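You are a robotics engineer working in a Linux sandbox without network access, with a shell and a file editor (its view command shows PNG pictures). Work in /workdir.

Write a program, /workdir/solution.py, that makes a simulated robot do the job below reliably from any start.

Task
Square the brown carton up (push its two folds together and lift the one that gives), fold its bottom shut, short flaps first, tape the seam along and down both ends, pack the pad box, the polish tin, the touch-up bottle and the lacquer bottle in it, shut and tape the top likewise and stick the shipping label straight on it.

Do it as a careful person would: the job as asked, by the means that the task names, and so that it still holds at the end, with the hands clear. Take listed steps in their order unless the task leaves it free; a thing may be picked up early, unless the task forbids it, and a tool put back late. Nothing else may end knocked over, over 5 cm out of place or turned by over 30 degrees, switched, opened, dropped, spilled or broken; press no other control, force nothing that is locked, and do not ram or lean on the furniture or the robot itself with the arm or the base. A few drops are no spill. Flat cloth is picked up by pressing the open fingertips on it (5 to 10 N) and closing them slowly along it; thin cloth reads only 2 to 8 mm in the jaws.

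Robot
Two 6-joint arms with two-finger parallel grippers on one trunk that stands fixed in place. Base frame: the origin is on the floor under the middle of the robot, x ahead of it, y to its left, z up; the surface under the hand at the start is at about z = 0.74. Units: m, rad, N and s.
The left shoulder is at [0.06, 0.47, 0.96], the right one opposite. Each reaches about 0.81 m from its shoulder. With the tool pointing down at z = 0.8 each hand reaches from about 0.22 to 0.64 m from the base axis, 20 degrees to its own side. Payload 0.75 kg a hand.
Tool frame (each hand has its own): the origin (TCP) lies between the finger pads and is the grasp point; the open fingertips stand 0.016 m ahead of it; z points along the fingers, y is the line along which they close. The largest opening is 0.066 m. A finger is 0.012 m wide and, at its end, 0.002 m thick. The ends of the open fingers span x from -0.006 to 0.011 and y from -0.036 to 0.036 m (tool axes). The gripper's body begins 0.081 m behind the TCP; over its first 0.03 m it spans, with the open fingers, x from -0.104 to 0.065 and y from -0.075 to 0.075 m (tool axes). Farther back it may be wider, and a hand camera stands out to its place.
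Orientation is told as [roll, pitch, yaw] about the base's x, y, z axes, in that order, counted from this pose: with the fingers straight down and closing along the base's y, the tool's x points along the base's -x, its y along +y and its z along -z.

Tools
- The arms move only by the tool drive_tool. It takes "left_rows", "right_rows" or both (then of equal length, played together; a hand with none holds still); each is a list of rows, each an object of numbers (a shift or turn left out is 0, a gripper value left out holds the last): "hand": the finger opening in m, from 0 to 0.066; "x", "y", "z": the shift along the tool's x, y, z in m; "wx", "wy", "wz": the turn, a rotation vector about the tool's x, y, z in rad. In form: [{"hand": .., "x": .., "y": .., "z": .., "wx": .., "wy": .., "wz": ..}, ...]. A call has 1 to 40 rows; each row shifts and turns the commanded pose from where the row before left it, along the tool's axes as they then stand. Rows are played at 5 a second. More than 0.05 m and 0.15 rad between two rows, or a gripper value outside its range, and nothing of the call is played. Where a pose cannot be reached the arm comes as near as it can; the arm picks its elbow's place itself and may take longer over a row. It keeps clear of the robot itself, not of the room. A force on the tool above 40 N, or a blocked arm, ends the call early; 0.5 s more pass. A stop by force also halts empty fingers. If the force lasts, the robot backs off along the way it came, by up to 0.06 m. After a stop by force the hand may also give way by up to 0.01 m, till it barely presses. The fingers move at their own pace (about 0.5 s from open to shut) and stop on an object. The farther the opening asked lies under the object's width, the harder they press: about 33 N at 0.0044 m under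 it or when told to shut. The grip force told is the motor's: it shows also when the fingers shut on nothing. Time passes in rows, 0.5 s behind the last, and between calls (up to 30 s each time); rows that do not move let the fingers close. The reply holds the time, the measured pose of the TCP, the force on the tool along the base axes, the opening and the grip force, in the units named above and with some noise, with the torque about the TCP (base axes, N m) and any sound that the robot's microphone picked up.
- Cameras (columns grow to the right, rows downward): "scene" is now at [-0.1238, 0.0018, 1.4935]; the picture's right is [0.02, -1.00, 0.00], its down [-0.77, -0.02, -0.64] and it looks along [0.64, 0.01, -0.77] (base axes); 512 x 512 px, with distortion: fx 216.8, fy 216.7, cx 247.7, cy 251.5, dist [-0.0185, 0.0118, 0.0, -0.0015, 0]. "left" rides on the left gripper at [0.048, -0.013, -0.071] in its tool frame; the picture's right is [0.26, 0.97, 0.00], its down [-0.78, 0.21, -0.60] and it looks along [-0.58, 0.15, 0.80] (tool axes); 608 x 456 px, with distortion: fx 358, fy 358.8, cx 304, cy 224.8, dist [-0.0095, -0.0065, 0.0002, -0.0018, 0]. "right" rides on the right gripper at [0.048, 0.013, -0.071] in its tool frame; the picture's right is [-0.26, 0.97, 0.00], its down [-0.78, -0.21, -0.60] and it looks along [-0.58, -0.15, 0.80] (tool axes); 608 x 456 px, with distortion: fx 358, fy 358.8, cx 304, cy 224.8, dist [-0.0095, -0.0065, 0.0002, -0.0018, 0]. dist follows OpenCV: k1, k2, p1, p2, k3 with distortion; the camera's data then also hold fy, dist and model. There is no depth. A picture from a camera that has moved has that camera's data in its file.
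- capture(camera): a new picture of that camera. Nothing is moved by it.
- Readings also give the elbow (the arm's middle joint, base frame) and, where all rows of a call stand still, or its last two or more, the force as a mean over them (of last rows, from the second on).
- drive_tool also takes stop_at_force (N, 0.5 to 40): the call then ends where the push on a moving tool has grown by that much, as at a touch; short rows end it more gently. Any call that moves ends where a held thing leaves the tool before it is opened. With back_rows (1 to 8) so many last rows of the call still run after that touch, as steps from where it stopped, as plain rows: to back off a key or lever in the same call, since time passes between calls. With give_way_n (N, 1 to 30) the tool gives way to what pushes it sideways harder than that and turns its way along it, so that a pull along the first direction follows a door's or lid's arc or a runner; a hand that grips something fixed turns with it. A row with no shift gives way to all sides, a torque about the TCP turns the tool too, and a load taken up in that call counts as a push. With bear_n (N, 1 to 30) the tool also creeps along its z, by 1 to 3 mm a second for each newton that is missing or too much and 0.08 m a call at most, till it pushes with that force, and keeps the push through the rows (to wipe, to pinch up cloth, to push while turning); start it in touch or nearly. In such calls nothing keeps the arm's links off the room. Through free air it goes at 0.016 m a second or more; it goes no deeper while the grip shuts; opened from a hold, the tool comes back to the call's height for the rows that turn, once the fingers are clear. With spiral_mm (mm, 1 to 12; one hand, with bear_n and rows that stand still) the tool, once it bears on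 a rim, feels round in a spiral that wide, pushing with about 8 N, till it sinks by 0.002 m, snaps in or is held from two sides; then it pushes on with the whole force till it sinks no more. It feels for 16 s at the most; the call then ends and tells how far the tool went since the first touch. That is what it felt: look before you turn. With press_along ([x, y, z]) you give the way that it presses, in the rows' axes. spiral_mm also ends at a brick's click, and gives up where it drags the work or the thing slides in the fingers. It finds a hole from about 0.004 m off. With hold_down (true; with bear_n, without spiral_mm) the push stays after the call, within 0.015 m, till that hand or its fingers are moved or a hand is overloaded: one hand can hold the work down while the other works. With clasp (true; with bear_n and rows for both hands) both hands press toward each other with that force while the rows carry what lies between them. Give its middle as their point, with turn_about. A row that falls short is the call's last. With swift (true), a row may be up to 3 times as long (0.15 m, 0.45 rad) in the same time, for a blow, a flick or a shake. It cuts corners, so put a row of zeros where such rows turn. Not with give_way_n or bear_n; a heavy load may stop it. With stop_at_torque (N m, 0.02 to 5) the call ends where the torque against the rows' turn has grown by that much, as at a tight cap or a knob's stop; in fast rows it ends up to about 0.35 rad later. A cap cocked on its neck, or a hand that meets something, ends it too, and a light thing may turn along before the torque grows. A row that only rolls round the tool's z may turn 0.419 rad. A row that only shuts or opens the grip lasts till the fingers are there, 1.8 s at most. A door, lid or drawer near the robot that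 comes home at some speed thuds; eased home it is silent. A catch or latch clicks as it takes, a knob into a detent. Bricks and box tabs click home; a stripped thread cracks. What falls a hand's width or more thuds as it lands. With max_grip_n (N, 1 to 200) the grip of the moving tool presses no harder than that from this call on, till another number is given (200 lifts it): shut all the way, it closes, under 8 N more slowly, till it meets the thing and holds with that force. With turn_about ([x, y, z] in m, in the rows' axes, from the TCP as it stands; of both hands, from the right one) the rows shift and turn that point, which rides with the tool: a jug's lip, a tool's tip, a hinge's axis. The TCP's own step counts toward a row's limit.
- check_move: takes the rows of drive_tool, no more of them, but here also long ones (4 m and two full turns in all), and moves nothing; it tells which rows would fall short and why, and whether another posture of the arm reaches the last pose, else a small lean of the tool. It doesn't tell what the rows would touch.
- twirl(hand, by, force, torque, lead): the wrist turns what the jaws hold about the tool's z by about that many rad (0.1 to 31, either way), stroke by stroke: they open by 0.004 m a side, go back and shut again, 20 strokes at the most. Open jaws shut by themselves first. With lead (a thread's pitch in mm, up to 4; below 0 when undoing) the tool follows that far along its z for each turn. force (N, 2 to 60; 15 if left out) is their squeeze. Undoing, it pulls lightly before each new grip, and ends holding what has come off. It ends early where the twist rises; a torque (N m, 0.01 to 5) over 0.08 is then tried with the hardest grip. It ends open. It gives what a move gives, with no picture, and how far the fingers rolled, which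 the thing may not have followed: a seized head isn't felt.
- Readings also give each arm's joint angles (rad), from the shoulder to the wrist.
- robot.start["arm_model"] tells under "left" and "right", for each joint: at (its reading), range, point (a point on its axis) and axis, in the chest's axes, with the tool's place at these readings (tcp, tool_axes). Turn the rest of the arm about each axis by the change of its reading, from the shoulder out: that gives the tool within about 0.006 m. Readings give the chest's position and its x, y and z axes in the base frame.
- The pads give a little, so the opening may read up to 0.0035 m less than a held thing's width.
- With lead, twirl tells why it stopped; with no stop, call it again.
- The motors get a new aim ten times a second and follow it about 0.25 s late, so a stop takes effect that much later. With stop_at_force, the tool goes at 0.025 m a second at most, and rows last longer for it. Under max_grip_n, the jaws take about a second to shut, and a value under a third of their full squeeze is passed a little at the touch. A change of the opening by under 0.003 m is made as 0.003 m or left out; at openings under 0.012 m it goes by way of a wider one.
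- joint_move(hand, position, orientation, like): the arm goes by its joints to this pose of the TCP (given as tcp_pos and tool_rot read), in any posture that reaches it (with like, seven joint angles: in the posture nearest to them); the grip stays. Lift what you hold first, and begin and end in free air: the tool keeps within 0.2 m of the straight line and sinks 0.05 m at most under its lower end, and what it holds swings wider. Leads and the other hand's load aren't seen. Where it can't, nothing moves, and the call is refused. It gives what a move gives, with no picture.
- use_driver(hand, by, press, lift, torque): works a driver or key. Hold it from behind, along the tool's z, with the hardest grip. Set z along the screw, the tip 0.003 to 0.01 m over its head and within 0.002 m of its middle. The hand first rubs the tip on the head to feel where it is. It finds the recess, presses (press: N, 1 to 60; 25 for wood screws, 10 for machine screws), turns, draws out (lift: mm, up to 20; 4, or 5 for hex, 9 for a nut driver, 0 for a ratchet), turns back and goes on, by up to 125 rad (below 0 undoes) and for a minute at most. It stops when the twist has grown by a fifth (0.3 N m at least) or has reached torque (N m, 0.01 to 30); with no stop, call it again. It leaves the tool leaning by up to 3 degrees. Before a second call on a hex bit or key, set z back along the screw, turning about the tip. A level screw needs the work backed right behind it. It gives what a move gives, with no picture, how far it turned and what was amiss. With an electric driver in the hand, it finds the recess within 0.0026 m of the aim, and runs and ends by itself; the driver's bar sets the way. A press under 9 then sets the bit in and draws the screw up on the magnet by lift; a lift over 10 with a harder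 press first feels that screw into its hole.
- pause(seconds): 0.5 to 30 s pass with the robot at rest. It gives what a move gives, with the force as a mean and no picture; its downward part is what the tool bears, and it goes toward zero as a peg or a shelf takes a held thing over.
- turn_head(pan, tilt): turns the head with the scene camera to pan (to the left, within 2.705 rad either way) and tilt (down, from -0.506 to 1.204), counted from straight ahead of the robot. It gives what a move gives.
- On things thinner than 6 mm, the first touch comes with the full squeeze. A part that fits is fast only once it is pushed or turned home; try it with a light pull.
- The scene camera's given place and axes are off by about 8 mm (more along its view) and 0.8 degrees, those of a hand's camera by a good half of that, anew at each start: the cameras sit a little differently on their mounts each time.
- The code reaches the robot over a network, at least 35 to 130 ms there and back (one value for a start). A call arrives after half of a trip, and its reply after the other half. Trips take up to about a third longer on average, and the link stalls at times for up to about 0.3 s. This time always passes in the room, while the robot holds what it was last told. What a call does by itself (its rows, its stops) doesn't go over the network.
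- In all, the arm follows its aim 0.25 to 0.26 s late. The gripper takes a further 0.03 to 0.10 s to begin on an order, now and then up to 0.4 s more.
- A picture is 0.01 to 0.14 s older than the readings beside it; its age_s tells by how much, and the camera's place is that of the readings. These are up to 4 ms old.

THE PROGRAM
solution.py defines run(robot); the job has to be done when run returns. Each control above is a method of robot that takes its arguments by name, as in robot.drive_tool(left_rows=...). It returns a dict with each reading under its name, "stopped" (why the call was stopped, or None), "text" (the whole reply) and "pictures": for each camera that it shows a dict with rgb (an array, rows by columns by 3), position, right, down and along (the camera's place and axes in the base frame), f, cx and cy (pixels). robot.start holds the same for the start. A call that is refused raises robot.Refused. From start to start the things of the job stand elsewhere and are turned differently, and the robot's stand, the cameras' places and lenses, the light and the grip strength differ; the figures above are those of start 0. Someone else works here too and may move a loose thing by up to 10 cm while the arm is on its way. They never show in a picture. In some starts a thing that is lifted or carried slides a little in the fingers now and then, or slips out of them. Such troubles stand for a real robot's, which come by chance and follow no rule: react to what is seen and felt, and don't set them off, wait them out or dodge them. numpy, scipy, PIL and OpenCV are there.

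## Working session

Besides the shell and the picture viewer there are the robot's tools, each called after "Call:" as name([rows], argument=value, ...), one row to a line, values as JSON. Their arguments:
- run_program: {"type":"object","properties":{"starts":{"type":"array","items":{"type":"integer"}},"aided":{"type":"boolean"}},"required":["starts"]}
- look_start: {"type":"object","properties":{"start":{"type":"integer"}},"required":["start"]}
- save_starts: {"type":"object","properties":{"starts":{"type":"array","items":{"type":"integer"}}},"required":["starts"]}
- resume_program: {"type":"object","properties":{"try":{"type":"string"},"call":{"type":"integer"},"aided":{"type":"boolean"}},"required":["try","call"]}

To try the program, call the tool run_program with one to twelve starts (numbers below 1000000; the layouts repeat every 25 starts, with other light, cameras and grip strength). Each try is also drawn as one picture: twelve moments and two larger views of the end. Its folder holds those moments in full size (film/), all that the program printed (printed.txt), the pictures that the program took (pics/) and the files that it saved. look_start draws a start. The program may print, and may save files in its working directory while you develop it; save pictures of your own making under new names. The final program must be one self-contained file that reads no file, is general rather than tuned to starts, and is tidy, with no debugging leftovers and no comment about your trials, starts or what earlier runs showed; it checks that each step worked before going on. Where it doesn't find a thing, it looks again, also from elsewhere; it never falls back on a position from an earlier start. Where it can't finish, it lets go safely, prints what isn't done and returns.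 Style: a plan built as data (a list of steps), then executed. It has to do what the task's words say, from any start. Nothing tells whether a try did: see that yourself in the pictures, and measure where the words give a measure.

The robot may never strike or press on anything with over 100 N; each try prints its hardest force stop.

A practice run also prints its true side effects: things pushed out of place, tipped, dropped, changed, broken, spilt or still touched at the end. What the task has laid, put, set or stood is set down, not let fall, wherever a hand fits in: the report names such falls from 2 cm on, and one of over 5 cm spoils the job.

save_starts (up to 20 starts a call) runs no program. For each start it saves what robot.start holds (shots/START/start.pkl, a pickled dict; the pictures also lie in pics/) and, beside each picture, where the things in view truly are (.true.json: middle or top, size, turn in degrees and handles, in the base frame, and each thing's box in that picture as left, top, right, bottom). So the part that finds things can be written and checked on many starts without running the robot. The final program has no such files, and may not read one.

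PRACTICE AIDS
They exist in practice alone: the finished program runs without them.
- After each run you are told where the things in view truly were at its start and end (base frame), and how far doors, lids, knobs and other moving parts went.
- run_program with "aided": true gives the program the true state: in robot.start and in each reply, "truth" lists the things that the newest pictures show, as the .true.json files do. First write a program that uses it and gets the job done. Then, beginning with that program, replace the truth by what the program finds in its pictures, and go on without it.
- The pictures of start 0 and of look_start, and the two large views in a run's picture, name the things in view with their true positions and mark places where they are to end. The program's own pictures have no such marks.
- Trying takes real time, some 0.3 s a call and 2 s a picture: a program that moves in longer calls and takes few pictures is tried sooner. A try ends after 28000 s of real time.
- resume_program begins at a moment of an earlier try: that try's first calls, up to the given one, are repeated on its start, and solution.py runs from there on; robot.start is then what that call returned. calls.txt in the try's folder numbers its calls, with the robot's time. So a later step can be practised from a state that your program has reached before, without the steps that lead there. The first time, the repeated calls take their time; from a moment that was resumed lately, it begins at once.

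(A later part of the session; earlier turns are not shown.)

```bash
cd /workdir && wc -l src/*.py && cat src/f_tape.py
```

```text
   288 src/a_base.py
   338 src/b_drive.py
   369 src/c_see.py
   398 src/c_things.py
   186 src/d_flat.py
   255 src/e_box.py
   318 src/f_tape.py
   297 src/g_goods.py
   123 src/h_label.py
   123 src/i_plan.py
  2695 total
# ---------------------------------------------------------------- taping

def gun_grasp(x, y, z, pitch):
    return Frame(vec(x, y, z), rot_y(-math.radians(pitch)) @ HAND_DOWN @ yawed(180))


GUN_GRASP = gun_grasp(-0.187, 0.0316, -0.003, 10)       # the tool as it takes the lying gun
GUN_HANGING = gun_grasp(-0.193, 0.033, -0.007, 52)      # and once the gun has swung down to its stop
GUN_SWING = vec(0, 1, 0, 1, 0, 1)                       # the turns and shifts that the fingers leave it
GUN_BALLS = np.array([(x, y, z, 0.018) for x, y in ((0, 0), (-0.012, 0.018), (-0.035, 0.03)) for z in (-0.014, 0.014)]
                     + [(-0.105 + 0.027 * cos(a), 0.06 + 0.027 * sin(a), 0, 0.034) for a in range(0, 360, 60)]
                     + [(x, 0.0316, 0, 0.02) for x in np.linspace(-0.17, -0.283, 5)])


def gun_load(grasp):
    balls = np.c_[grasp.local(GUN_BALLS[:, :3]), GUN_BALLS[:, 3]]
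    return Load(balls, 0.35, grasp.local((-0.11, 0.04, 0)), grasp.local(ZERO), reach=0.574)


def measure_grasp(job, heed=1):
    """Sees how the gun sits in the left hand, and takes over the turns and shifts that it is to `heed`.

    Returns whether the gun was seen.
    """
    body, (_, grasp) = job.body, job.held['left']
    view, tool = job.eyes.snap('left'), body.tool('left')
    result = fit([view], lambda change: (placed(tool * nudged(grasp, change).inverse, GUN.shape), [view.frame]),
                 np.zeros(6), (0.02, 0.1, 0.02, 0.006, 0.0015, 0.006), (0.02, 0.012, 0.006, 0.003, 0.002))
    if result.support > 0.4:
        grasp = nudged(grasp, result.values * heed)
        job.held['left'], body.arms['left'].load = (GUN, grasp), gun_load(grasp)
    return result.support > 0.4


class Roller:
    """Steers the gun's roller over the carton."""

    def __init__(self, job, key):
        self.job, self.body, self.box = job, job.body, job.carton
        self.key = vec(*key)    # where it was last sent
        self.stray = ZERO       # how far the soft arm lets it stray sideways for each newton of its push
        self.aside = 0.0        # how far beside the seam it is steered

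    def pose(self, _, along, height, pitch, push_along, push_up):
        """The roller at `along` and `height` from the middle of the lid, the handle raised by `pitch`."""
        seam = self.box.R[:, 0]
        x, y = -seam * cos(pitch) - UP * sin(pitch), -seam * sin(pitch) + UP * cos(pitch)
        force = seam * push_along + UP * push_up
        place = self.box.at(along, self.aside, CARD + height) - self.stray * norm(force)
        return Way(*(Frame(place, np.c_[x, y, np.cross(x, y)]) * self.job.held['left'][1]), force=force)

    def roll(self, keys, step=0.005):
        """Goes on through these keys; returns where along the seam it has got to."""
        arm = self.body.arms['left']
        self.body.sweep(['left'], self.pose, [self.key, *keys], step)
        self.key, place, push = vec(*keys[-1]), self.body.tool('left').place(arm.load.point), norm(arm.force)
        off = place - Frame(*arm.way[:2]).place(arm.load.point)
        self.stray = ZERO
        if push > 3:
            self.stray = np.clip(off - arm.force * (off @ arm.force) / push ** 2, -0.012, 0.012) / push
        along, _, height = self.box.local(place)
        require(height > CARD + self.key[1] - 0.013, 'the roller has slipped off the lid')
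        return along

    def realign(self, aside):
        """Eases the roller off the card, where it can move sideways, and sees whether the gun has swung."""
        push = self.key[3:]
        self.roll([np.r_[self.key[:2] - 0.004 * unit(push), self.key[2], 0, 0]])
        measure_grasp(self.job, GUN_SWING)
        self.aside = aside
        self.roll([self.key])

    def press(self, keys):
        """Rolls from key to key; a stretch where no tape is heard to come off is done again, harder and aside."""
        for last in keys:
            first = self.key
            self.roll([last])
            for aside, gain in ((None, 1.15), (0.0, 1.15), (-0.007, 1.2), (0.007, 1.25)):
                if 'rip' not in self.body.sounds:
                    if aside is not None:
                        self.realign(aside)
                    harder = vec(1, 1, 1, gain, gain)
                    self.roll([last * harder])
                    self.roll([first * harder, last * harder])
            self.key, self.aside = vec(*last), self.aside if 'rip' in self.body.sounds else 0.0
            self.body.sounds.clear()


def hold_pose(box):
    """The right hand's open fingertips on the lid, one on each long flap."""
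    def pose(_, along, across, height, push):
        R = leaning(heading(box.yaw + np.interp(height, (0, 0.045), (52, 40))), 40)
        return fingertips_at(box.at(along, across, CARD + height), R, TIP_FRONT, WIDE, -UP * push)
    return pose


TAIL = 0.043
GUN_OVER = [(0.135, 0.09, 58, 0, 0), (-0.138, 0.09, 72, 0, 0), (-0.138, 0.03, 86, 0, 0), (-0.138, -0.03, 92, 0, 0)]
GUN_NEAR = [GUN_OVER[-1], (-0.13, -TAIL, 92, 0, 0)]
GUN_TO_WALL = [(-0.118, -TAIL, 92, 0, 0)]
GUN_UP_WALL = [(-0.115, -TAIL, 92, 6.1, 0), (-0.115, -0.012, 92, 6.1, 1)]
GUN_OFF_WALL = [(-0.115, -0.004, 92, 0, 1)]
GUN_ONTO_LID = [(-0.117, 0.018, 92, 0, 1), (-0.076, 0.018, 92, 1, 0), (-0.076, 0.012, 92, 0, -7),
                (-0.076, 0.012, 92, 0, -14)]
GUN_TO_EDGE = [(along, 0.012, 92, 0, -14) for along in (-0.081, -0.088, -0.089, -0.091)]
GUN_ALONG = [(along, 0.012, np.interp(along, (-0.069, 0, 0.085), (88, 64, 39)),
              0, np.interp(along, (-0.04, 0.085), (-14, -9))) for along in np.linspace(-0.066, 0.085, 7)]
GUN_OFF_LID = [(0.1, 0.012, 35, 1, -6), (0.112, 0.01, 35, 2, 0), (0.121, 0.005, 35, 1, 0), (0.121, -0.011, 35, 0, -1)]
GUN_DOWN_WALL = [(0.115, -0.011, 35, -6.5, -1), (0.115, -TAIL + 0.003, 35, -6.5, -1)]
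GUN_CUT = [(0.115, -TAIL, 58, -5, 0), (0.115, -TAIL, 58, 0, 0), (0.135, -TAIL, 58, 0, 0), (0.135, 0.03, 58, 0, 0)]
HOLD_FAR = [(0.065, 0, 0.07, 0), (0.065, 0, 0.04, 0), (0.065, 0, 0, 20)]
HOLD_SHUT = [*HOLD_FAR[:2], (0.065, 0, 0, 0), HOLD_FAR[-1]]     # flaps that a first strip holds do not push back
HOLD_ASIDE = [HOLD_FAR[-1], (0.065, 0, 0, 0), (0.065, -0.01, 0.02, 0), (-0.03, -0.16, 0.05, 0)]
HOLD_NEAR = [HOLD_ASIDE[-1], (-0.05, 0, 0.04, 0), (-0.05, 0, 0.005, 0), (-0.05, 0, 0, 0), (-0.05, 0, 0, 15)]
HOLD_AWAY = [HOLD_NEAR[-1], (-0.05, 0, 0, 0), (-0.05, 0, 0.03, 0), HOLD_ASIDE[-1]]
GUN_KEYS = GUN_OVER + GUN_NEAR + GUN_UP_WALL + GUN_ONTO_LID + GUN_ALONG + GUN_OFF_LID + GUN_CUT
HOLD_KEYS = HOLD_FAR + HOLD_ASIDE + HOLD_NEAR + HOLD_AWAY


def handle_way(job, place):
    """The way that takes the gun where it lies; a little askew where the wrist cannot roll so far."""
    def merit(way):
        return min(0.08, job.body.arms['left'].best_track([raised(way, height) for height in (0, 0.08, 0.26)])[1])

    grasp = place * GUN_GRASP
    return max((Way(*grasp.moved(ZERO, skew)) for skew in (0, 3, -3, 6, -6, 9, -9, 12, -12)), key=merit)


def take_gun(job):
    """Takes the gun by its handle, gently at first so that it swings down to its stop as it is lifted."""
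    body = job.body
    way = handle_way(job, find(job, GUN))._replace(opening=0.05)
    body.travel({'left': [raised(way, 0.08), way, raised(way, 0.26)]})
    confirm(job, GUN, 'left')
    body.glide({'left': raised(way, 0.03)})
    body.settle('left')
    body.glide({'left': way}, step=0.008)
    body.grip('left', 0.0, max_grip_n=12)
    body.wait(1)
    require(0.012 < body.opening('left') < 0.03, 'the fingers missed the tape gun')
    del body.things[GUN.name]
    job.held['left'] = GUN, GUN_HANGING
    body.shift('left', UP * 0.16, step=0.008)
    body.wait(1)
    body.grip('left', 0.0, max_grip_n=200)
    body.arms['left'].load, body.arms['left'].opening = gun_load(GUN_HANGING), 0.02
    body.shift('left', UP * 0.04)
    require(measure_grasp(job), 'the tape gun has not come along')


def put_gun_back(job):
    """Lowers the gun onto its place, where it swings back to level between the loosened fingers."""
    body, place = job.body, job.gun_home
    way = handle_way(job, place)
    body.travel({'left': [raised(way, 0.22), way]}, step=0.025)
    body.glide({'left': raised(way, 0.145)}, step=0.015)
    body.arms['left'].load = EMPTY
    body.grip('left', 0.0, max_grip_n=12)
    body.glide({'left': raised(way, 0.002)}, step=0.008)
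    body.grip('left', 0.05, max_grip_n=200)
    del job.held['left']
    job.note(GUN, place)
    body.shift('left', UP * 0.08, step=0.015)


def dropped_gun_in(job, views):
    """Which way up the views show the gun, and where; or None."""
    options = [(*sighting(gun, views, guess, 0.02, (0,)), gun)
               for gun in (DROPPED_GUN, OVERTURNED_GUN) for guess in hunt(job, gun, views)[:1]]
    support, frame, gun = max(options, key=lambda option: option[0], default=(0, None, None))
    return (gun, frame) if support > 0.45 else None


def find_dropped_gun(job):
    for views in overviews(job):
        rough = dropped_gun_in(job, views)
        if found := rough and dropped_gun_in(job, views_of(job, rough[1].at(-0.15, 0, 0), 0.4)):
            job.note(*found)
            return found
    raise Failure('the tape gun is not to be seen')


# The end of the handle as the gun is lifted by it and laid down again: along the gun, over the table, and the lean.
TAIL_DOWN = [(-0.25, 0.1, -20), (-0.25, 0.05, -20), (-0.25, 0.024, -20)]
TAIL_UP = [TAIL_DOWN[-1], (-0.24, 0.1, -15), (-0.2, 0.19, -5), (-0.14, 0.3, 0)]
TAIL_SLANT = [(-0.08, 0.3, 0), (-0.08, 0.275, 35), (-0.147, 0.245, 30)]
TAIL_BACK = [TAIL_SLANT[-1], (-0.195, 0.22, 20), (-0.25, 0.17, 0), (-0.265, 0.1, -15), (-0.25, 0.033, -20)]


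def tail_pose(place, face):
    """The fingers on the end of the handle of a gun that lies right side up (1) or overturned (-1)."""
    def pose(_, along, height, lean):
        R = place.R @ leaning(vec(-face, 0, 0), -face * lean)
        return Way(place.at(along, face * 0.0316, height + TABLE - GUN.z), R)
    return pose


def lift_gun_by_tail(job):
    """Takes the overturned gun so that it hangs straight down, and can be laid on its other side."""
    body = job.body
    body.approach(['left'], tail_pose(job.places[GUN.name], -1), TAIL_DOWN, TAIL_UP)
    pose = tail_pose(confirm(job, OVERTURNED_GUN, 'left'), -1)
    body.glide({'left': pose('left', *TAIL_DOWN[1])._replace(opening=0.05)})
    body.settle('left')
    body.sweep(['left'], pose, TAIL_DOWN[1:])
    grip_handle(job, OVERTURNED_GUN, GUN_DANGLING)
    body.sweep(['left'], pose, TAIL_UP)
    tighten_grip(job)


def lay_gun_down(job):
    """Lays the dangling gun right side up, at about its place."""
    def merit(place):
        keys = TAIL_SLANT + TAIL_BACK[1:]
        return min(0.1, arm.best_track([arm.eased(way) for way in ways_through('left', tail_pose(place, 1), keys)])[1])

    body, arm, home = job.body, job.body.arms['left'], job.gun_home
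    place = max((level(0.54, home.p[1], GUN.z, yaw) for yaw in (0, 6, -6, 12, -12, 18, -18)), key=merit)
    pose = tail_pose(place, 1)
    body.approach(['left'], pose, TAIL_SLANT, TAIL_BACK)
    body.sweep(['left'], pose, TAIL_SLANT, step=0.006)
    arm.load = EMPTY
    body.sweep(['left'], pose, TAIL_BACK)
    release_handle(job, place)


def is_gun_back(job):
    frame = inspect(job, GUN, job.gun_home)
    if frame:
        job.note(GUN, frame)
    return frame is not None and is_near(frame, job.gun_home, 0.03, 15)


def return_gun(job):
    """Takes a gun that has slipped from the hand back to its place; the carton makes way for that."""
    if not is_gun_back(job):
        gun, frame = find_dropped_gun(job)
        require(frame.at(*gun.spot)[1] > job.carton.p[1], 'the tape gun is out of reach')
        slide_box(job, CLEAR_SITE, 0.02, 10)
        job.body.rest('right')
        if gun is OVERTURNED_GUN:
            lift_gun_by_tail(job)
            lay_gun_down(job)
        take_gun(job)
        put_gun_back(job)


def is_shut(job):def is_shut(job):
    return job.flaps[1::2].min() > 70


def lay_tape(job):
    """One strip: up the near end wall, along the seam and down the far one, while the right hand holds the lid."""
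    body, hold, roller = job.body, hold_pose(job.carton), Roller(job, GUN_OVER[0])
    body.approach(['left'], roller.pose, GUN_KEYS)
    roller.roll(GUN_OVER, step=0.025)
    confirm_carton(job)
    require(measure_grasp(job), 'the tape gun has slipped')
    roller.roll(GUN_NEAR, step=0.008)
    body.settle('left')
    body.approach(['right'], hold, HOLD_KEYS)
    body.sweep(['right'], hold, HOLD_SHUT if is_shut(job) else HOLD_FAR, step=0.005)
    roller.roll(GUN_TO_WALL)
    body.sounds.clear()
    roller.press(GUN_UP_WALL)
    roller.roll(GUN_OFF_WALL)
    roller.roll(GUN_ONTO_LID[:1])
    measure_grasp(job, GUN_SWING)
    roller.roll(GUN_ONTO_LID[1:])
    for key in GUN_TO_EDGE:
        if roller.roll([key]) < -0.085:
            break
    roller.press(GUN_ALONG[:1])
    body.sweep(['right'], hold, HOLD_ASIDE, step=0.015)
    roller.press(GUN_ALONG[1:])
    body.sweep(['right'], hold, HOLD_NEAR, step=0.012)
    roller.roll(GUN_OFF_LID)
    roller.press(GUN_DOWN_WALL)
    roller.roll(GUN_CUT, step=0.006)
    body.sweep(['right'], hold, HOLD_AWAY, step=0.015)


def tape_seam(job, site):
    return_gun(job)
    slide_box(job, site, 0.012, 5)
    job.body.rest('right')
    take_gun(job)
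    lay_tape(job)
    job.flaps[1::2] = 90
    note_standing(job)
    put_gun_back(job)


def shows_tape(view, box, spot, normal):
    """Whether a spot of the carton has a deeper colour than the card either side of it."""
    points = box.place([vec(*spot) + (0, across, 0) for across in (-0.012, 0.012, -0.045, 0.045)])
    columns, rows = np.clip(view.project(points), 0, np.subtract(view.size, 1)).astype(int).T
    depths = np.where(view.hidden[rows, columns], math.nan, view.saturation[rows, columns])
    return unit(view.frame.p - points[0]) @ normal > 0.2 and depths[:2].sum() > 1.22 * depths[2:].sum()


def is_taped(job):
    look(job)
    box, seam, eyes = job.carton, job.carton.R[:, 0], job.eyes
    if not is_shut(job):
        return False
    spots = [((along, 0, CARD), UP) for along in np.linspace(-0.085, 0.085, 5)]
    spots += [((end * (LENGTH / 2 + CARD), 0, -0.025), end * seam) for end in (-1, 1)]
    for slant in (0.6, 0.9, 0.4):
        eyes.go({side: eyes.near_stance(side, box.at(-INWARD[side] * 0.07, 0, 0),
                                        INWARD[side] * (seam * slant + (0, 0.4, 0)) - UP, 0.28) for side in SIDES})
        views = [eyes.snap(side) for side in SIDES]
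        spots = [spot for spot in spots if not any(shows_tape(view, box, *spot) for view in views)]
        if not spots:
            return True
    return False
```

```bash
cd /workdir && cat src/i_plan.py && cat dev/hook.py && cat dev/exp.py && cat mk.sh
```

```text
# ---------------------------------------------------------------- the plan

# A step's action is tried till its check finds the work done.
Step = namedtuple('Step', 'text action check tries', defaults=(4,))


def spreading(end, site, flare):
    return Step(f"spread the {end}'s long flaps", partial(flare_long_flaps, site=site, flare=flare),
                partial(are_long_flaps_out, flare=flare))


def shutting(end, site):
    return [Step(f"fold the {end}'s short flaps", partial(fold_short_flaps, site=site), are_short_flaps_down),
            Step(f"fold the {end}'s long flaps", partial(fold_long_flaps, site=site), are_long_flaps_down),
            Step(f'tape the {end}', partial(tape_seam, site=site), is_taped),
            Step('put the tape gun back', return_gun, is_gun_back)]


def packing(good, berth):
    return Step(f'pack the {good.name}', partial(pack, good=good, berth=berth), partial(is_packed, good=good))


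def clear_hands(job):
    job.body.rest(*SIDES)


def are_hands_clear(job):
    return all(job.body.tool(side).p[2] > TABLE + 0.25 for side in SIDES)


PLAN = [
    Step('find the carton and calibrate on it', calibrate, is_calibrated),
    Step('find the other things', survey, has_surveyed),
    Step('set the goods aside', set_goods_aside, are_goods_aside, tries=8),
    Step('square the carton up', square_carton, is_square, tries=9),
    Step('stand it up', stand_carton_up, is_standing),
    spreading('bottom', BOTTOM_SITE, SLIGHT_FLARE),
    *shutting('bottom', BOTTOM_SITE),
    Step('turn it over', turn_box_over, is_turned),
    spreading('top', TOP_SITE, WIDE_FLARE),
    packing(PAD_BOX, Berth(0.038, 0, 0.0075, 0, [(20, -0.02), (17, -0.023), (23, -0.018)])),
    packing(TIN, Berth(-0.036, 0, 0.0075, 0, [(-5,), (0,)])),
    packing(TOUCH_UP, Berth(-0.004, 0.043, 0.005, 90, [(15,), (10,)])),
    packing(LACQUER, Berth(-0.004, -0.043, 0.005, -90, [(5,), (10,)])),
    *shutting('top', TOP_SITE),
    Step('stick the label on', stick_label, is_labelled),
    Step('take the hands away', clear_hands, are_hands_clear),
]


def way_out(job, side):
    """The way that takes a hand back along its fingers, or the tape gun's roller up and off the carton's end."""
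    tool = job.body.tool(side)
    back = -0.03 * tool.R[:, 2]
    if side in job.held and job.held[side][0] is GUN:
        along = job.carton.local(tool.place(job.body.arms[side].load.point))[0]
        back = job.carton.R[:, 0] * np.sign(along) * 0.025 * (abs(along) > LENGTH / 2 - 0.015)
    return Way(tool.p + back + UP * 0.02, tool.R)


def let_go(job):
    """Takes both hands off whatever they touch, and puts down a good or the gun."""
    body = job.body
    body.anchor()
    for side in SIDES:
        if side not in job.held:
            if body.opening(side) > 0.008:
                body.grip(side, min(WIDE, body.opening(side) + 0.012), max_grip_n=200)
        elif job.held[side][0] is not LABEL:
            body.grip(side, 0.0)
            if body.opening(side) < 0.008:
                forget_held(job, side)
    touching = [side for side, arm in body.arms.items() if body.room(side, arm.q)[:-1].min() < 0.02]
    if touching:
        body.glide({side: Way(*body.tool(side)) for side in touching})
        body.glide({side: way_out(job, side) for side in touching}, step=0.008)
    for side, (thing, _) in list(job.held.items()):
        if thing is GUN:
            body.rest('right')
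            put_gun_back(job)
        elif thing is not LABEL:
            set_good(job, side, job.places[thing.name], 0.06)


def give_up(job):
    if 'left' in job.held and job.held['left'][0] is LABEL:
        put_label_back(job)
    clear_hands(job)


def guarded(job, text, function):
    """The function's result; or None, with the hands made free, where it meets with trouble."""
    try:
        return function(job)
    except Failure as trouble:
        print(f'Trying to {text}: {trouble}.')
    for _ in range(3):
        try:
            let_go(job)
            break
        except Failure as trouble:
            print(f'Letting go: {trouble}.')
    return None


def carry_out(job, step):
    for job.attempt in range(step.tries):
        guarded(job, step.text, step.action)
        verdicts = (guarded(job, step.text, step.check) for _ in range(3))
        done = next((verdict for verdict in verdicts if verdict is not None), None)
        if done or done is None:
            return done
    return False


def run(robot):
    job = Job(robot)
    for number, step in enumerate(PLAN):
        if not carry_out(job, step):
            guarded(job, 'take the hands away', give_up)
            print('Not done:', '; '.join(later.text for later in PLAN[number:]))
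            return
    print('The carton is packed, taped and labelled.')
# ======== dev only
import pickle, glob, time, traceback, sys, io
np.set_printoptions(suppress=True, linewidth=200, precision=3)
LOGF = [None]; JOB = [None]; LASTFIT = [None]; WATCH = []
def log(*a):
    if LOGF[0] is None: LOGF[0] = open('log.txt', 'w')
    print(*a, file=LOGF[0], flush=True)
def short(n): return n.replace('brown carton', 'c').replace(' ', '_')
def caller(k=2, n=2):
    f, o = sys._getframe(k), []
    while f and len(o) < n:
        if f.f_code.co_name not in ('g', 'call', 'play', 'follow', 'order', 'snap', '<listcomp>', '<genexpr>'): o.append(f.f_code.co_name)
        f = f.f_back
    return '<'.join(o)
class Proxy:
    def __init__(s, robot, n=0):
        s._r = robot; s.start = robot.start; s.Refused = robot.Refused; s.n = n; s.T = {}; s.ncap = 0; s.last = robot.start; s.seen = {}; s.note(robot.start, '')
    def note(s, r, name):
        if not r.get('truth'): return
        s.T = {short(x['name']): x for x in r['truth']}
        for k, x in s.T.items():
            if 'centre' in x and 'yaw' in x:
                o = s.seen.get(k); held = JOB[0] and any(short(t.name) in k for t, _ in JOB[0].held.values())
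                if o and not held and not o[2] and (norm(vec(*o[0]['centre']) - x['centre']) > .004 or abs(o[0].get('tilt', 0) - x.get('tilt', 0)) > 8) and (k != 'c' or 'sweep' not in caller(3, 1)):
                    log('   MOVED #%d-%d' % (o[1], s.n), k, o[0]['centre'], o[0]['yaw'], '->', x['centre'], x['yaw'], 'tilt', x.get('tilt'), caller(3, 3))
                s.seen[k] = x, s.n, held
    def __getattr__(s, name):
        if name.startswith('_'): raise AttributeError(name)
        f = getattr(s._r, name)
        def call(**k):
            r = f(**k); s.n += 1; s.note(r, name)
            if name == 'capture':
                c = k['camera']; pickle.dump(dict(cam=c, tag=caller(2, 2), n=s.n, pic=r['pictures'][c], rep={a: v for a, v in s.last.items() if a not in ('pictures', 'text', 'truth')}, truth=r.get('truth')), open('cap%03d.pkl' % s.ncap, 'wb')); s.ncap += 1
            else:
                s.last = r
                for l in r['text'].split('\n'):
                    if l and not l.startswith(('left_', 'right_', 'time:', 'chest ', 'head pan', 'left joints allow', 'right joints allow', 'stops so far', 'truth')): log('   > #%d' % s.n, l[:200], '|', caller(2, 2))
            return r
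        return call
def mm(v): return '(%s)' % ' '.join('%d' % round(x * 1000) for x in v)
def carton_truth():
    t = JOB[0].body.robot.T; o = sorted('%s=%d' % (''.join(w[0] for w in n.replace('back', 'k').split('_')[1:3]), x['now']) for n, x in t.items() if 'now' in x and (abs(x['now']) > 1.5 or 'wall' in n) and 'back_wall' not in n and 'right_wall' not in n)
    if 'c_left_wall' in t and 'c_right_wall' in t and t['c_left_wall']['now'] > 45: o.append('mid' + mm((vec(*t['c_left_wall']['centre']) + t['c_right_wall']['centre']) / 2))
    if 'c' in t: o.append('c%s y%d t%d' % (mm(t['c']['centre']), t['c']['yaw'], t['c']['tilt']))
    return ' '.join(o)
def thing_truth(name):
    x = next((x for k, x in JOB[0].body.robot.T.items() if k.endswith(short(name))), None)
    if not x: return None
    if 'gun' in name: return level(*x['centre'], x['yaw']) * level(.1415, -.0505, 0, 0), x['tilt']
    return level(*x['centre'][:2], x['foot_top_z'][0], x['yaw'] + 90 * ('label' in name)), x['tilt']
def stamp(): r = JOB[0].body.robot; return '#%d c%d' % (r.n, r.ncap)
def _wrap(name):
    f = getattr(Body, name)
    def g(self, *a, **k):
        try: return f(self, *a, **k)
        finally:
            if JOB[0] is not None and not (name == 'wait' and (a or [k.get('seconds')])[0] < 1):
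                for c in WATCH: self.robot.capture(camera=c)
                log('  ', stamp(), caller(2, 1), ','.join('%.3g' % v for v in a[2][-1]) if name == 'sweep' else 'wait', carton_truth(), '| miss', *[mm(self.miss(s)) for s in SIDES], 'op', mm([self.opening(s) for s in SIDES]), roller_truth())
    setattr(Body, name, g)
_wrap('sweep'); _wrap('wait')
_fit = fit
def fit(views, model, guess, *a, **k):
    r = _fit(views, model, guess, *a, **k); who = caller(2, 1)
    if who == 'fitted' and (LASTFIT[0] is None or r.support * (r.seen > 25) >= LASTFIT[0].support): LASTFIT[0] = r
    if who != 'fitted' and JOB[0]: log('   fit', stamp(), who, 'sup %.2f seen %d' % (r.support, r.seen), r.values[:9])
    return r
_sighting = sighting
def sighting(thing, views, guess, *a, **k):
    LASTFIT[0] = None; s, r = _sighting(thing, views, guess, *a, **k); t = thing_truth(thing.name); f = LASTFIT[0]
    mid = UP * thing.spans[0][2][1] / 2 if thing in GOODS else ZERO; x = next((x for k, x in JOB[0].body.robot.T.items() if k.endswith(short(thing.name))), None)
    log('   meas', stamp(), caller(3, 2), thing.name, 'pose%d' % np.abs(guess.R[2, ::-1]).argmax(), 'sup %.2f seen %d' % (f.support, f.seen), '%s y%d' % (mm(r.p), r.yaw), t and ('err %s y%.1f' % (mm(r.at(*mid) - x['centre'] if thing in GOODS else r.p - t[0].p), 0 if is_round(thing) else wrap(r.yaw - t[0].yaw, 180))), t and 'tilt %d' % t[1])
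    return s, r
_hunt = hunt
def hunt(job, thing, views, **k):
    r = _hunt(job, thing, views, **k); t = thing_truth(thing.name)
    log('   hunt', stamp(), thing.name, *['%s y%d' % (mm(f.p[:2]), f.yaw) for f in r[:3]], '| true', t and '%s y%d' % (mm(t[0].p), t[0].yaw)); return r
_look = look_at_carton
def look_at_carton(job, *a):
    r = None
    try: r = _look(job, *a); return r
    finally: log('   LOOK', stamp(), mm(job.carton.p), 'y%.1f' % job.carton.yaw, None if r is None else np.round(r).astype(int), '| true', carton_truth())
_carry = carry
def carry(job, good, side, hold, goal):
    log('   carry', good.name, side, 'lean %d' % np.degrees(np.arccos(-hold.R[2, 2])), mm(job.places[good.name].p), '->', mm(goal.p)); _carry(job, good, side, hold, goal)
_let_go = let_go
def let_go(job):
    log('   LET GO', stamp(), 't=%d' % job.body.reply['time']); _let_go(job)
_print = print
class P_(pickle.Pickler):
    def persistent_id(s, o):
        if o is EMPTY: return 'EMPTY'
        if isinstance(o, Thing): return next(k for k, v in globals().items() if v is o)
        if (isinstance(o, type) or callable(o)) and getattr(o, '__name__', None) in globals() and globals()[o.__name__] is o: return o.__name__
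class U_(pickle.Unpickler):
    def persistent_load(s, n): return globals()[n]
def save(job, text):
    r = job.body.robot; job.body.robot = None; rep = job.body.reply; job.body.reply = {k: v for k, v in rep.items() if k != 'pictures'}
    with open('state_%04d_%d.pkl' % (r.n, round(rep['left_tcp_pos'][0] * 1e4) * 100000 + round(abs(rep['right_tcp_pos'][1]) * 1e4)), 'wb') as f: P_(f).dump((job, text))
    job.body.robot = r; job.body.reply = rep
def load(robot, path):
    job, text = U_(open(path, 'rb')).load(); job.body.robot = Proxy(robot, int(path.split('state_')[1][:4])); return job, text
def logged(f, kind):
    def action(job):
        try: r = f(job)
        except Failure as x:
            log('   FAIL', stamp(), str(x)[:110], '@', '>'.join(x.name for x in traceback.extract_tb(sys.exc_info()[2])[1:] if x.name not in ('g', 'require', 'call', 'order', 'play', 'follow'))); raise
        if kind and not r: log('   FAIL check', stamp())
        return r
    return action
def carry_on(job, steps):
    for step in steps:
        save(job, step.text); log('##', step.text, stamp(), 't=%d' % job.body.reply['time'])
        if not carry_out(job, step._replace(action=logged(step.action, 0), check=logged(step.check, 1), tries=min(step.tries, TRIES))):
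            print('Not done:', step.text); return False
        if step.text == UNTIL: break
    save(job, 'end'); log('## end', stamp(), 't=%d' % job.body.reply['time']); return True
def start_number():
    import os, re
    m = re.search(r'start(\d+)', os.getcwd()); return m and int(m.group(1))
def begin(robot):
    if RESUME is None: job, text = Job(Proxy(robot)), PLAN[0].text
    else:
        r = RESUME
        if isinstance(r, dict):
            st = start_number()
            if st is None:
                pic = next(iter(robot.start['pictures'].values()))
                def same(st):
                    run, call = r[st]; L = open('/workdir/runs/%03d_start%d/log.txt' % (run, st)).read(); c = int(L.split('#%d c' % call)[-1].split()[0])
                    d = pickle.load(open('/workdir/runs/%03d_start%d/cap%03d.pkl' % (run, st, c - 1), 'rb')); return norm(vec(*d['pic']['position']) - pic['position']) + abs(d['pic']['f'] - pic['f'])
                st = min(r, key=same)
            r = r[st][0], st, r[st][1]
        job, text = load(robot, glob.glob('/workdir/runs/%03d_start%d/state_%04d_*.pkl' % r)[0]); log('resumed', r)
        for k, v in dict(attempt=0, sure=set(job.places), gun_home=None, pinch=None, stands=job.carton is not None and job.carton.p[2] > .8).items():
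            if not hasattr(job, k): setattr(job, k, v)
        for a in job.body.arms.values():
            if not hasattr(a, 'rows'): a.rows = 999
    JOB[0] = job; return job, text
def run(robot):
    job, text = begin(robot); texts = [s.text for s in PLAN]
    if carry_on(job, PLAN[texts.index(FROM or text):]): print('done')
RESUME = None; FROM = None; UNTIL = None; TRIES = 9
def stepwise(n_rows, cams=()):
    """split sweeps of the named callers into short pieces, with logs"""
    play = Body.play
    def g(self, tracks, **k):
        L = max(map(len, tracks.values()))
        if not any(w in caller(2, 3) for w in SPLIT): return play(self, tracks, **k)
        for i in range(0, L, n_rows):
            play(self, {s: t[i:i + n_rows] for s, t in tracks.items()}, **k)
            for c in cams: self.robot.capture(camera=c)
            log('     .', stamp(), i, EXTRA[0]())
    Body.play = g
SPLIT = []; EXTRA = [lambda: carton_truth() + ' | ' + ' '.join(mm(JOB[0].body.miss(s)) for s in SIDES)]
def true_box():
    t = JOB[0].body.robot.seen; T = JOB[0].body.robot.T; job = JOB[0]
    if job.carton and 'c_left_wall' in T and 'c_right_wall' in T:
        a, b = vec(*T['c_left_wall']['centre']), vec(*T['c_right_wall']['centre']); yaw = job.carton.yaw + wrap(azimuth_of(a - b) - job.carton.yaw, 180)
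        job.true_box = level(*((a + b) / 2)[:2], job.carton.p[2], yaw)
    return getattr(job, 'true_box', None)
def roller_truth():
    job = JOB[0]; t = job.body.robot.T.get('red_tape_gun'); box = true_box()
    if not t or not box or 'left' not in job.held or job.held['left'][0] is not GUN or 'handles' not in t: return ''
    mine = job.body.tool('left') * job.held['left'][1].inverse
    def res(v):
        g = nudged(mine, v); return np.r_[(g.at(-.1415, .0505, 0) - t['centre']) / .0005, (g.at(-.2345, .0335, 0) - t['handles'][0]) / .0005, (np.degrees(np.arccos(g.R[2, 2])) - t['tilt']) / .5, v[:3] / .05]
    g = nudged(mine, least_squares(res, np.zeros(6)).x); L = box.inverse * g
    return 'ROLLER %s pitch %d roll %d yaw %d | mine %s' % (mm(L.p - UP * CARD), np.degrees(np.arctan2(-L.R[2, 0], -L.R[0, 0])), np.degrees(np.arcsin(L.R[2, 2])), np.degrees(np.arcsin(L.R[0, 2])), mm(job.carton.local(mine.p) - UP * CARD))
S_ = start_number()
DROPS = {115: ('put_gun_back', 1, .7), 116: ('put_gun_back', 2, .8), 118: ('approach', 1, .35), 121: ('put_gun_back', 1, .55), 122: ('put_gun_back', 2, .97), 123: ('approach', 2, .5)}
if S_ == 119: UNTIL = 'set the goods aside'
if S_ in (115, 118, 121): UNTIL = 'turn it over'
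_play = Body.play; CNT = [0]
def play_(self, tracks, **k):
    d = DROPS.get(S_); job = JOB[0]
    if d and job and job.held.get('left', (0,))[0] is GUN and list(tracks) == ['left'] and len(tracks['left']) > 12 and caller(2, 2) == 'travel<' + d[0]:
        CNT[0] += 1
        if CNT[0] == d[1]:
            n = int(len(tracks['left']) * d[2]); _play(self, {'left': tracks['left'][:n]}, **k)
            log('   DROP at', mm(self.tool('left').p), n, len(tracks['left']))
            self.reply = self.robot.drive_tool(left_rows=[{'hand': .04}] * 4); self.reply = self.robot.pause(seconds=2); self.arms['left'].restart(self.reply)
            raise Failure('dropped on purpose')
    return _play(self, tracks, **k)
Body.play = play_
#!/bin/sh
cd /workdir
if [ "$1" = final ]; then cat src/*.py > solution.py; else cat src/*.py dev/hook.py dev/exp.py > solution.py; fi
python -m py_compile solution.py && echo built
```

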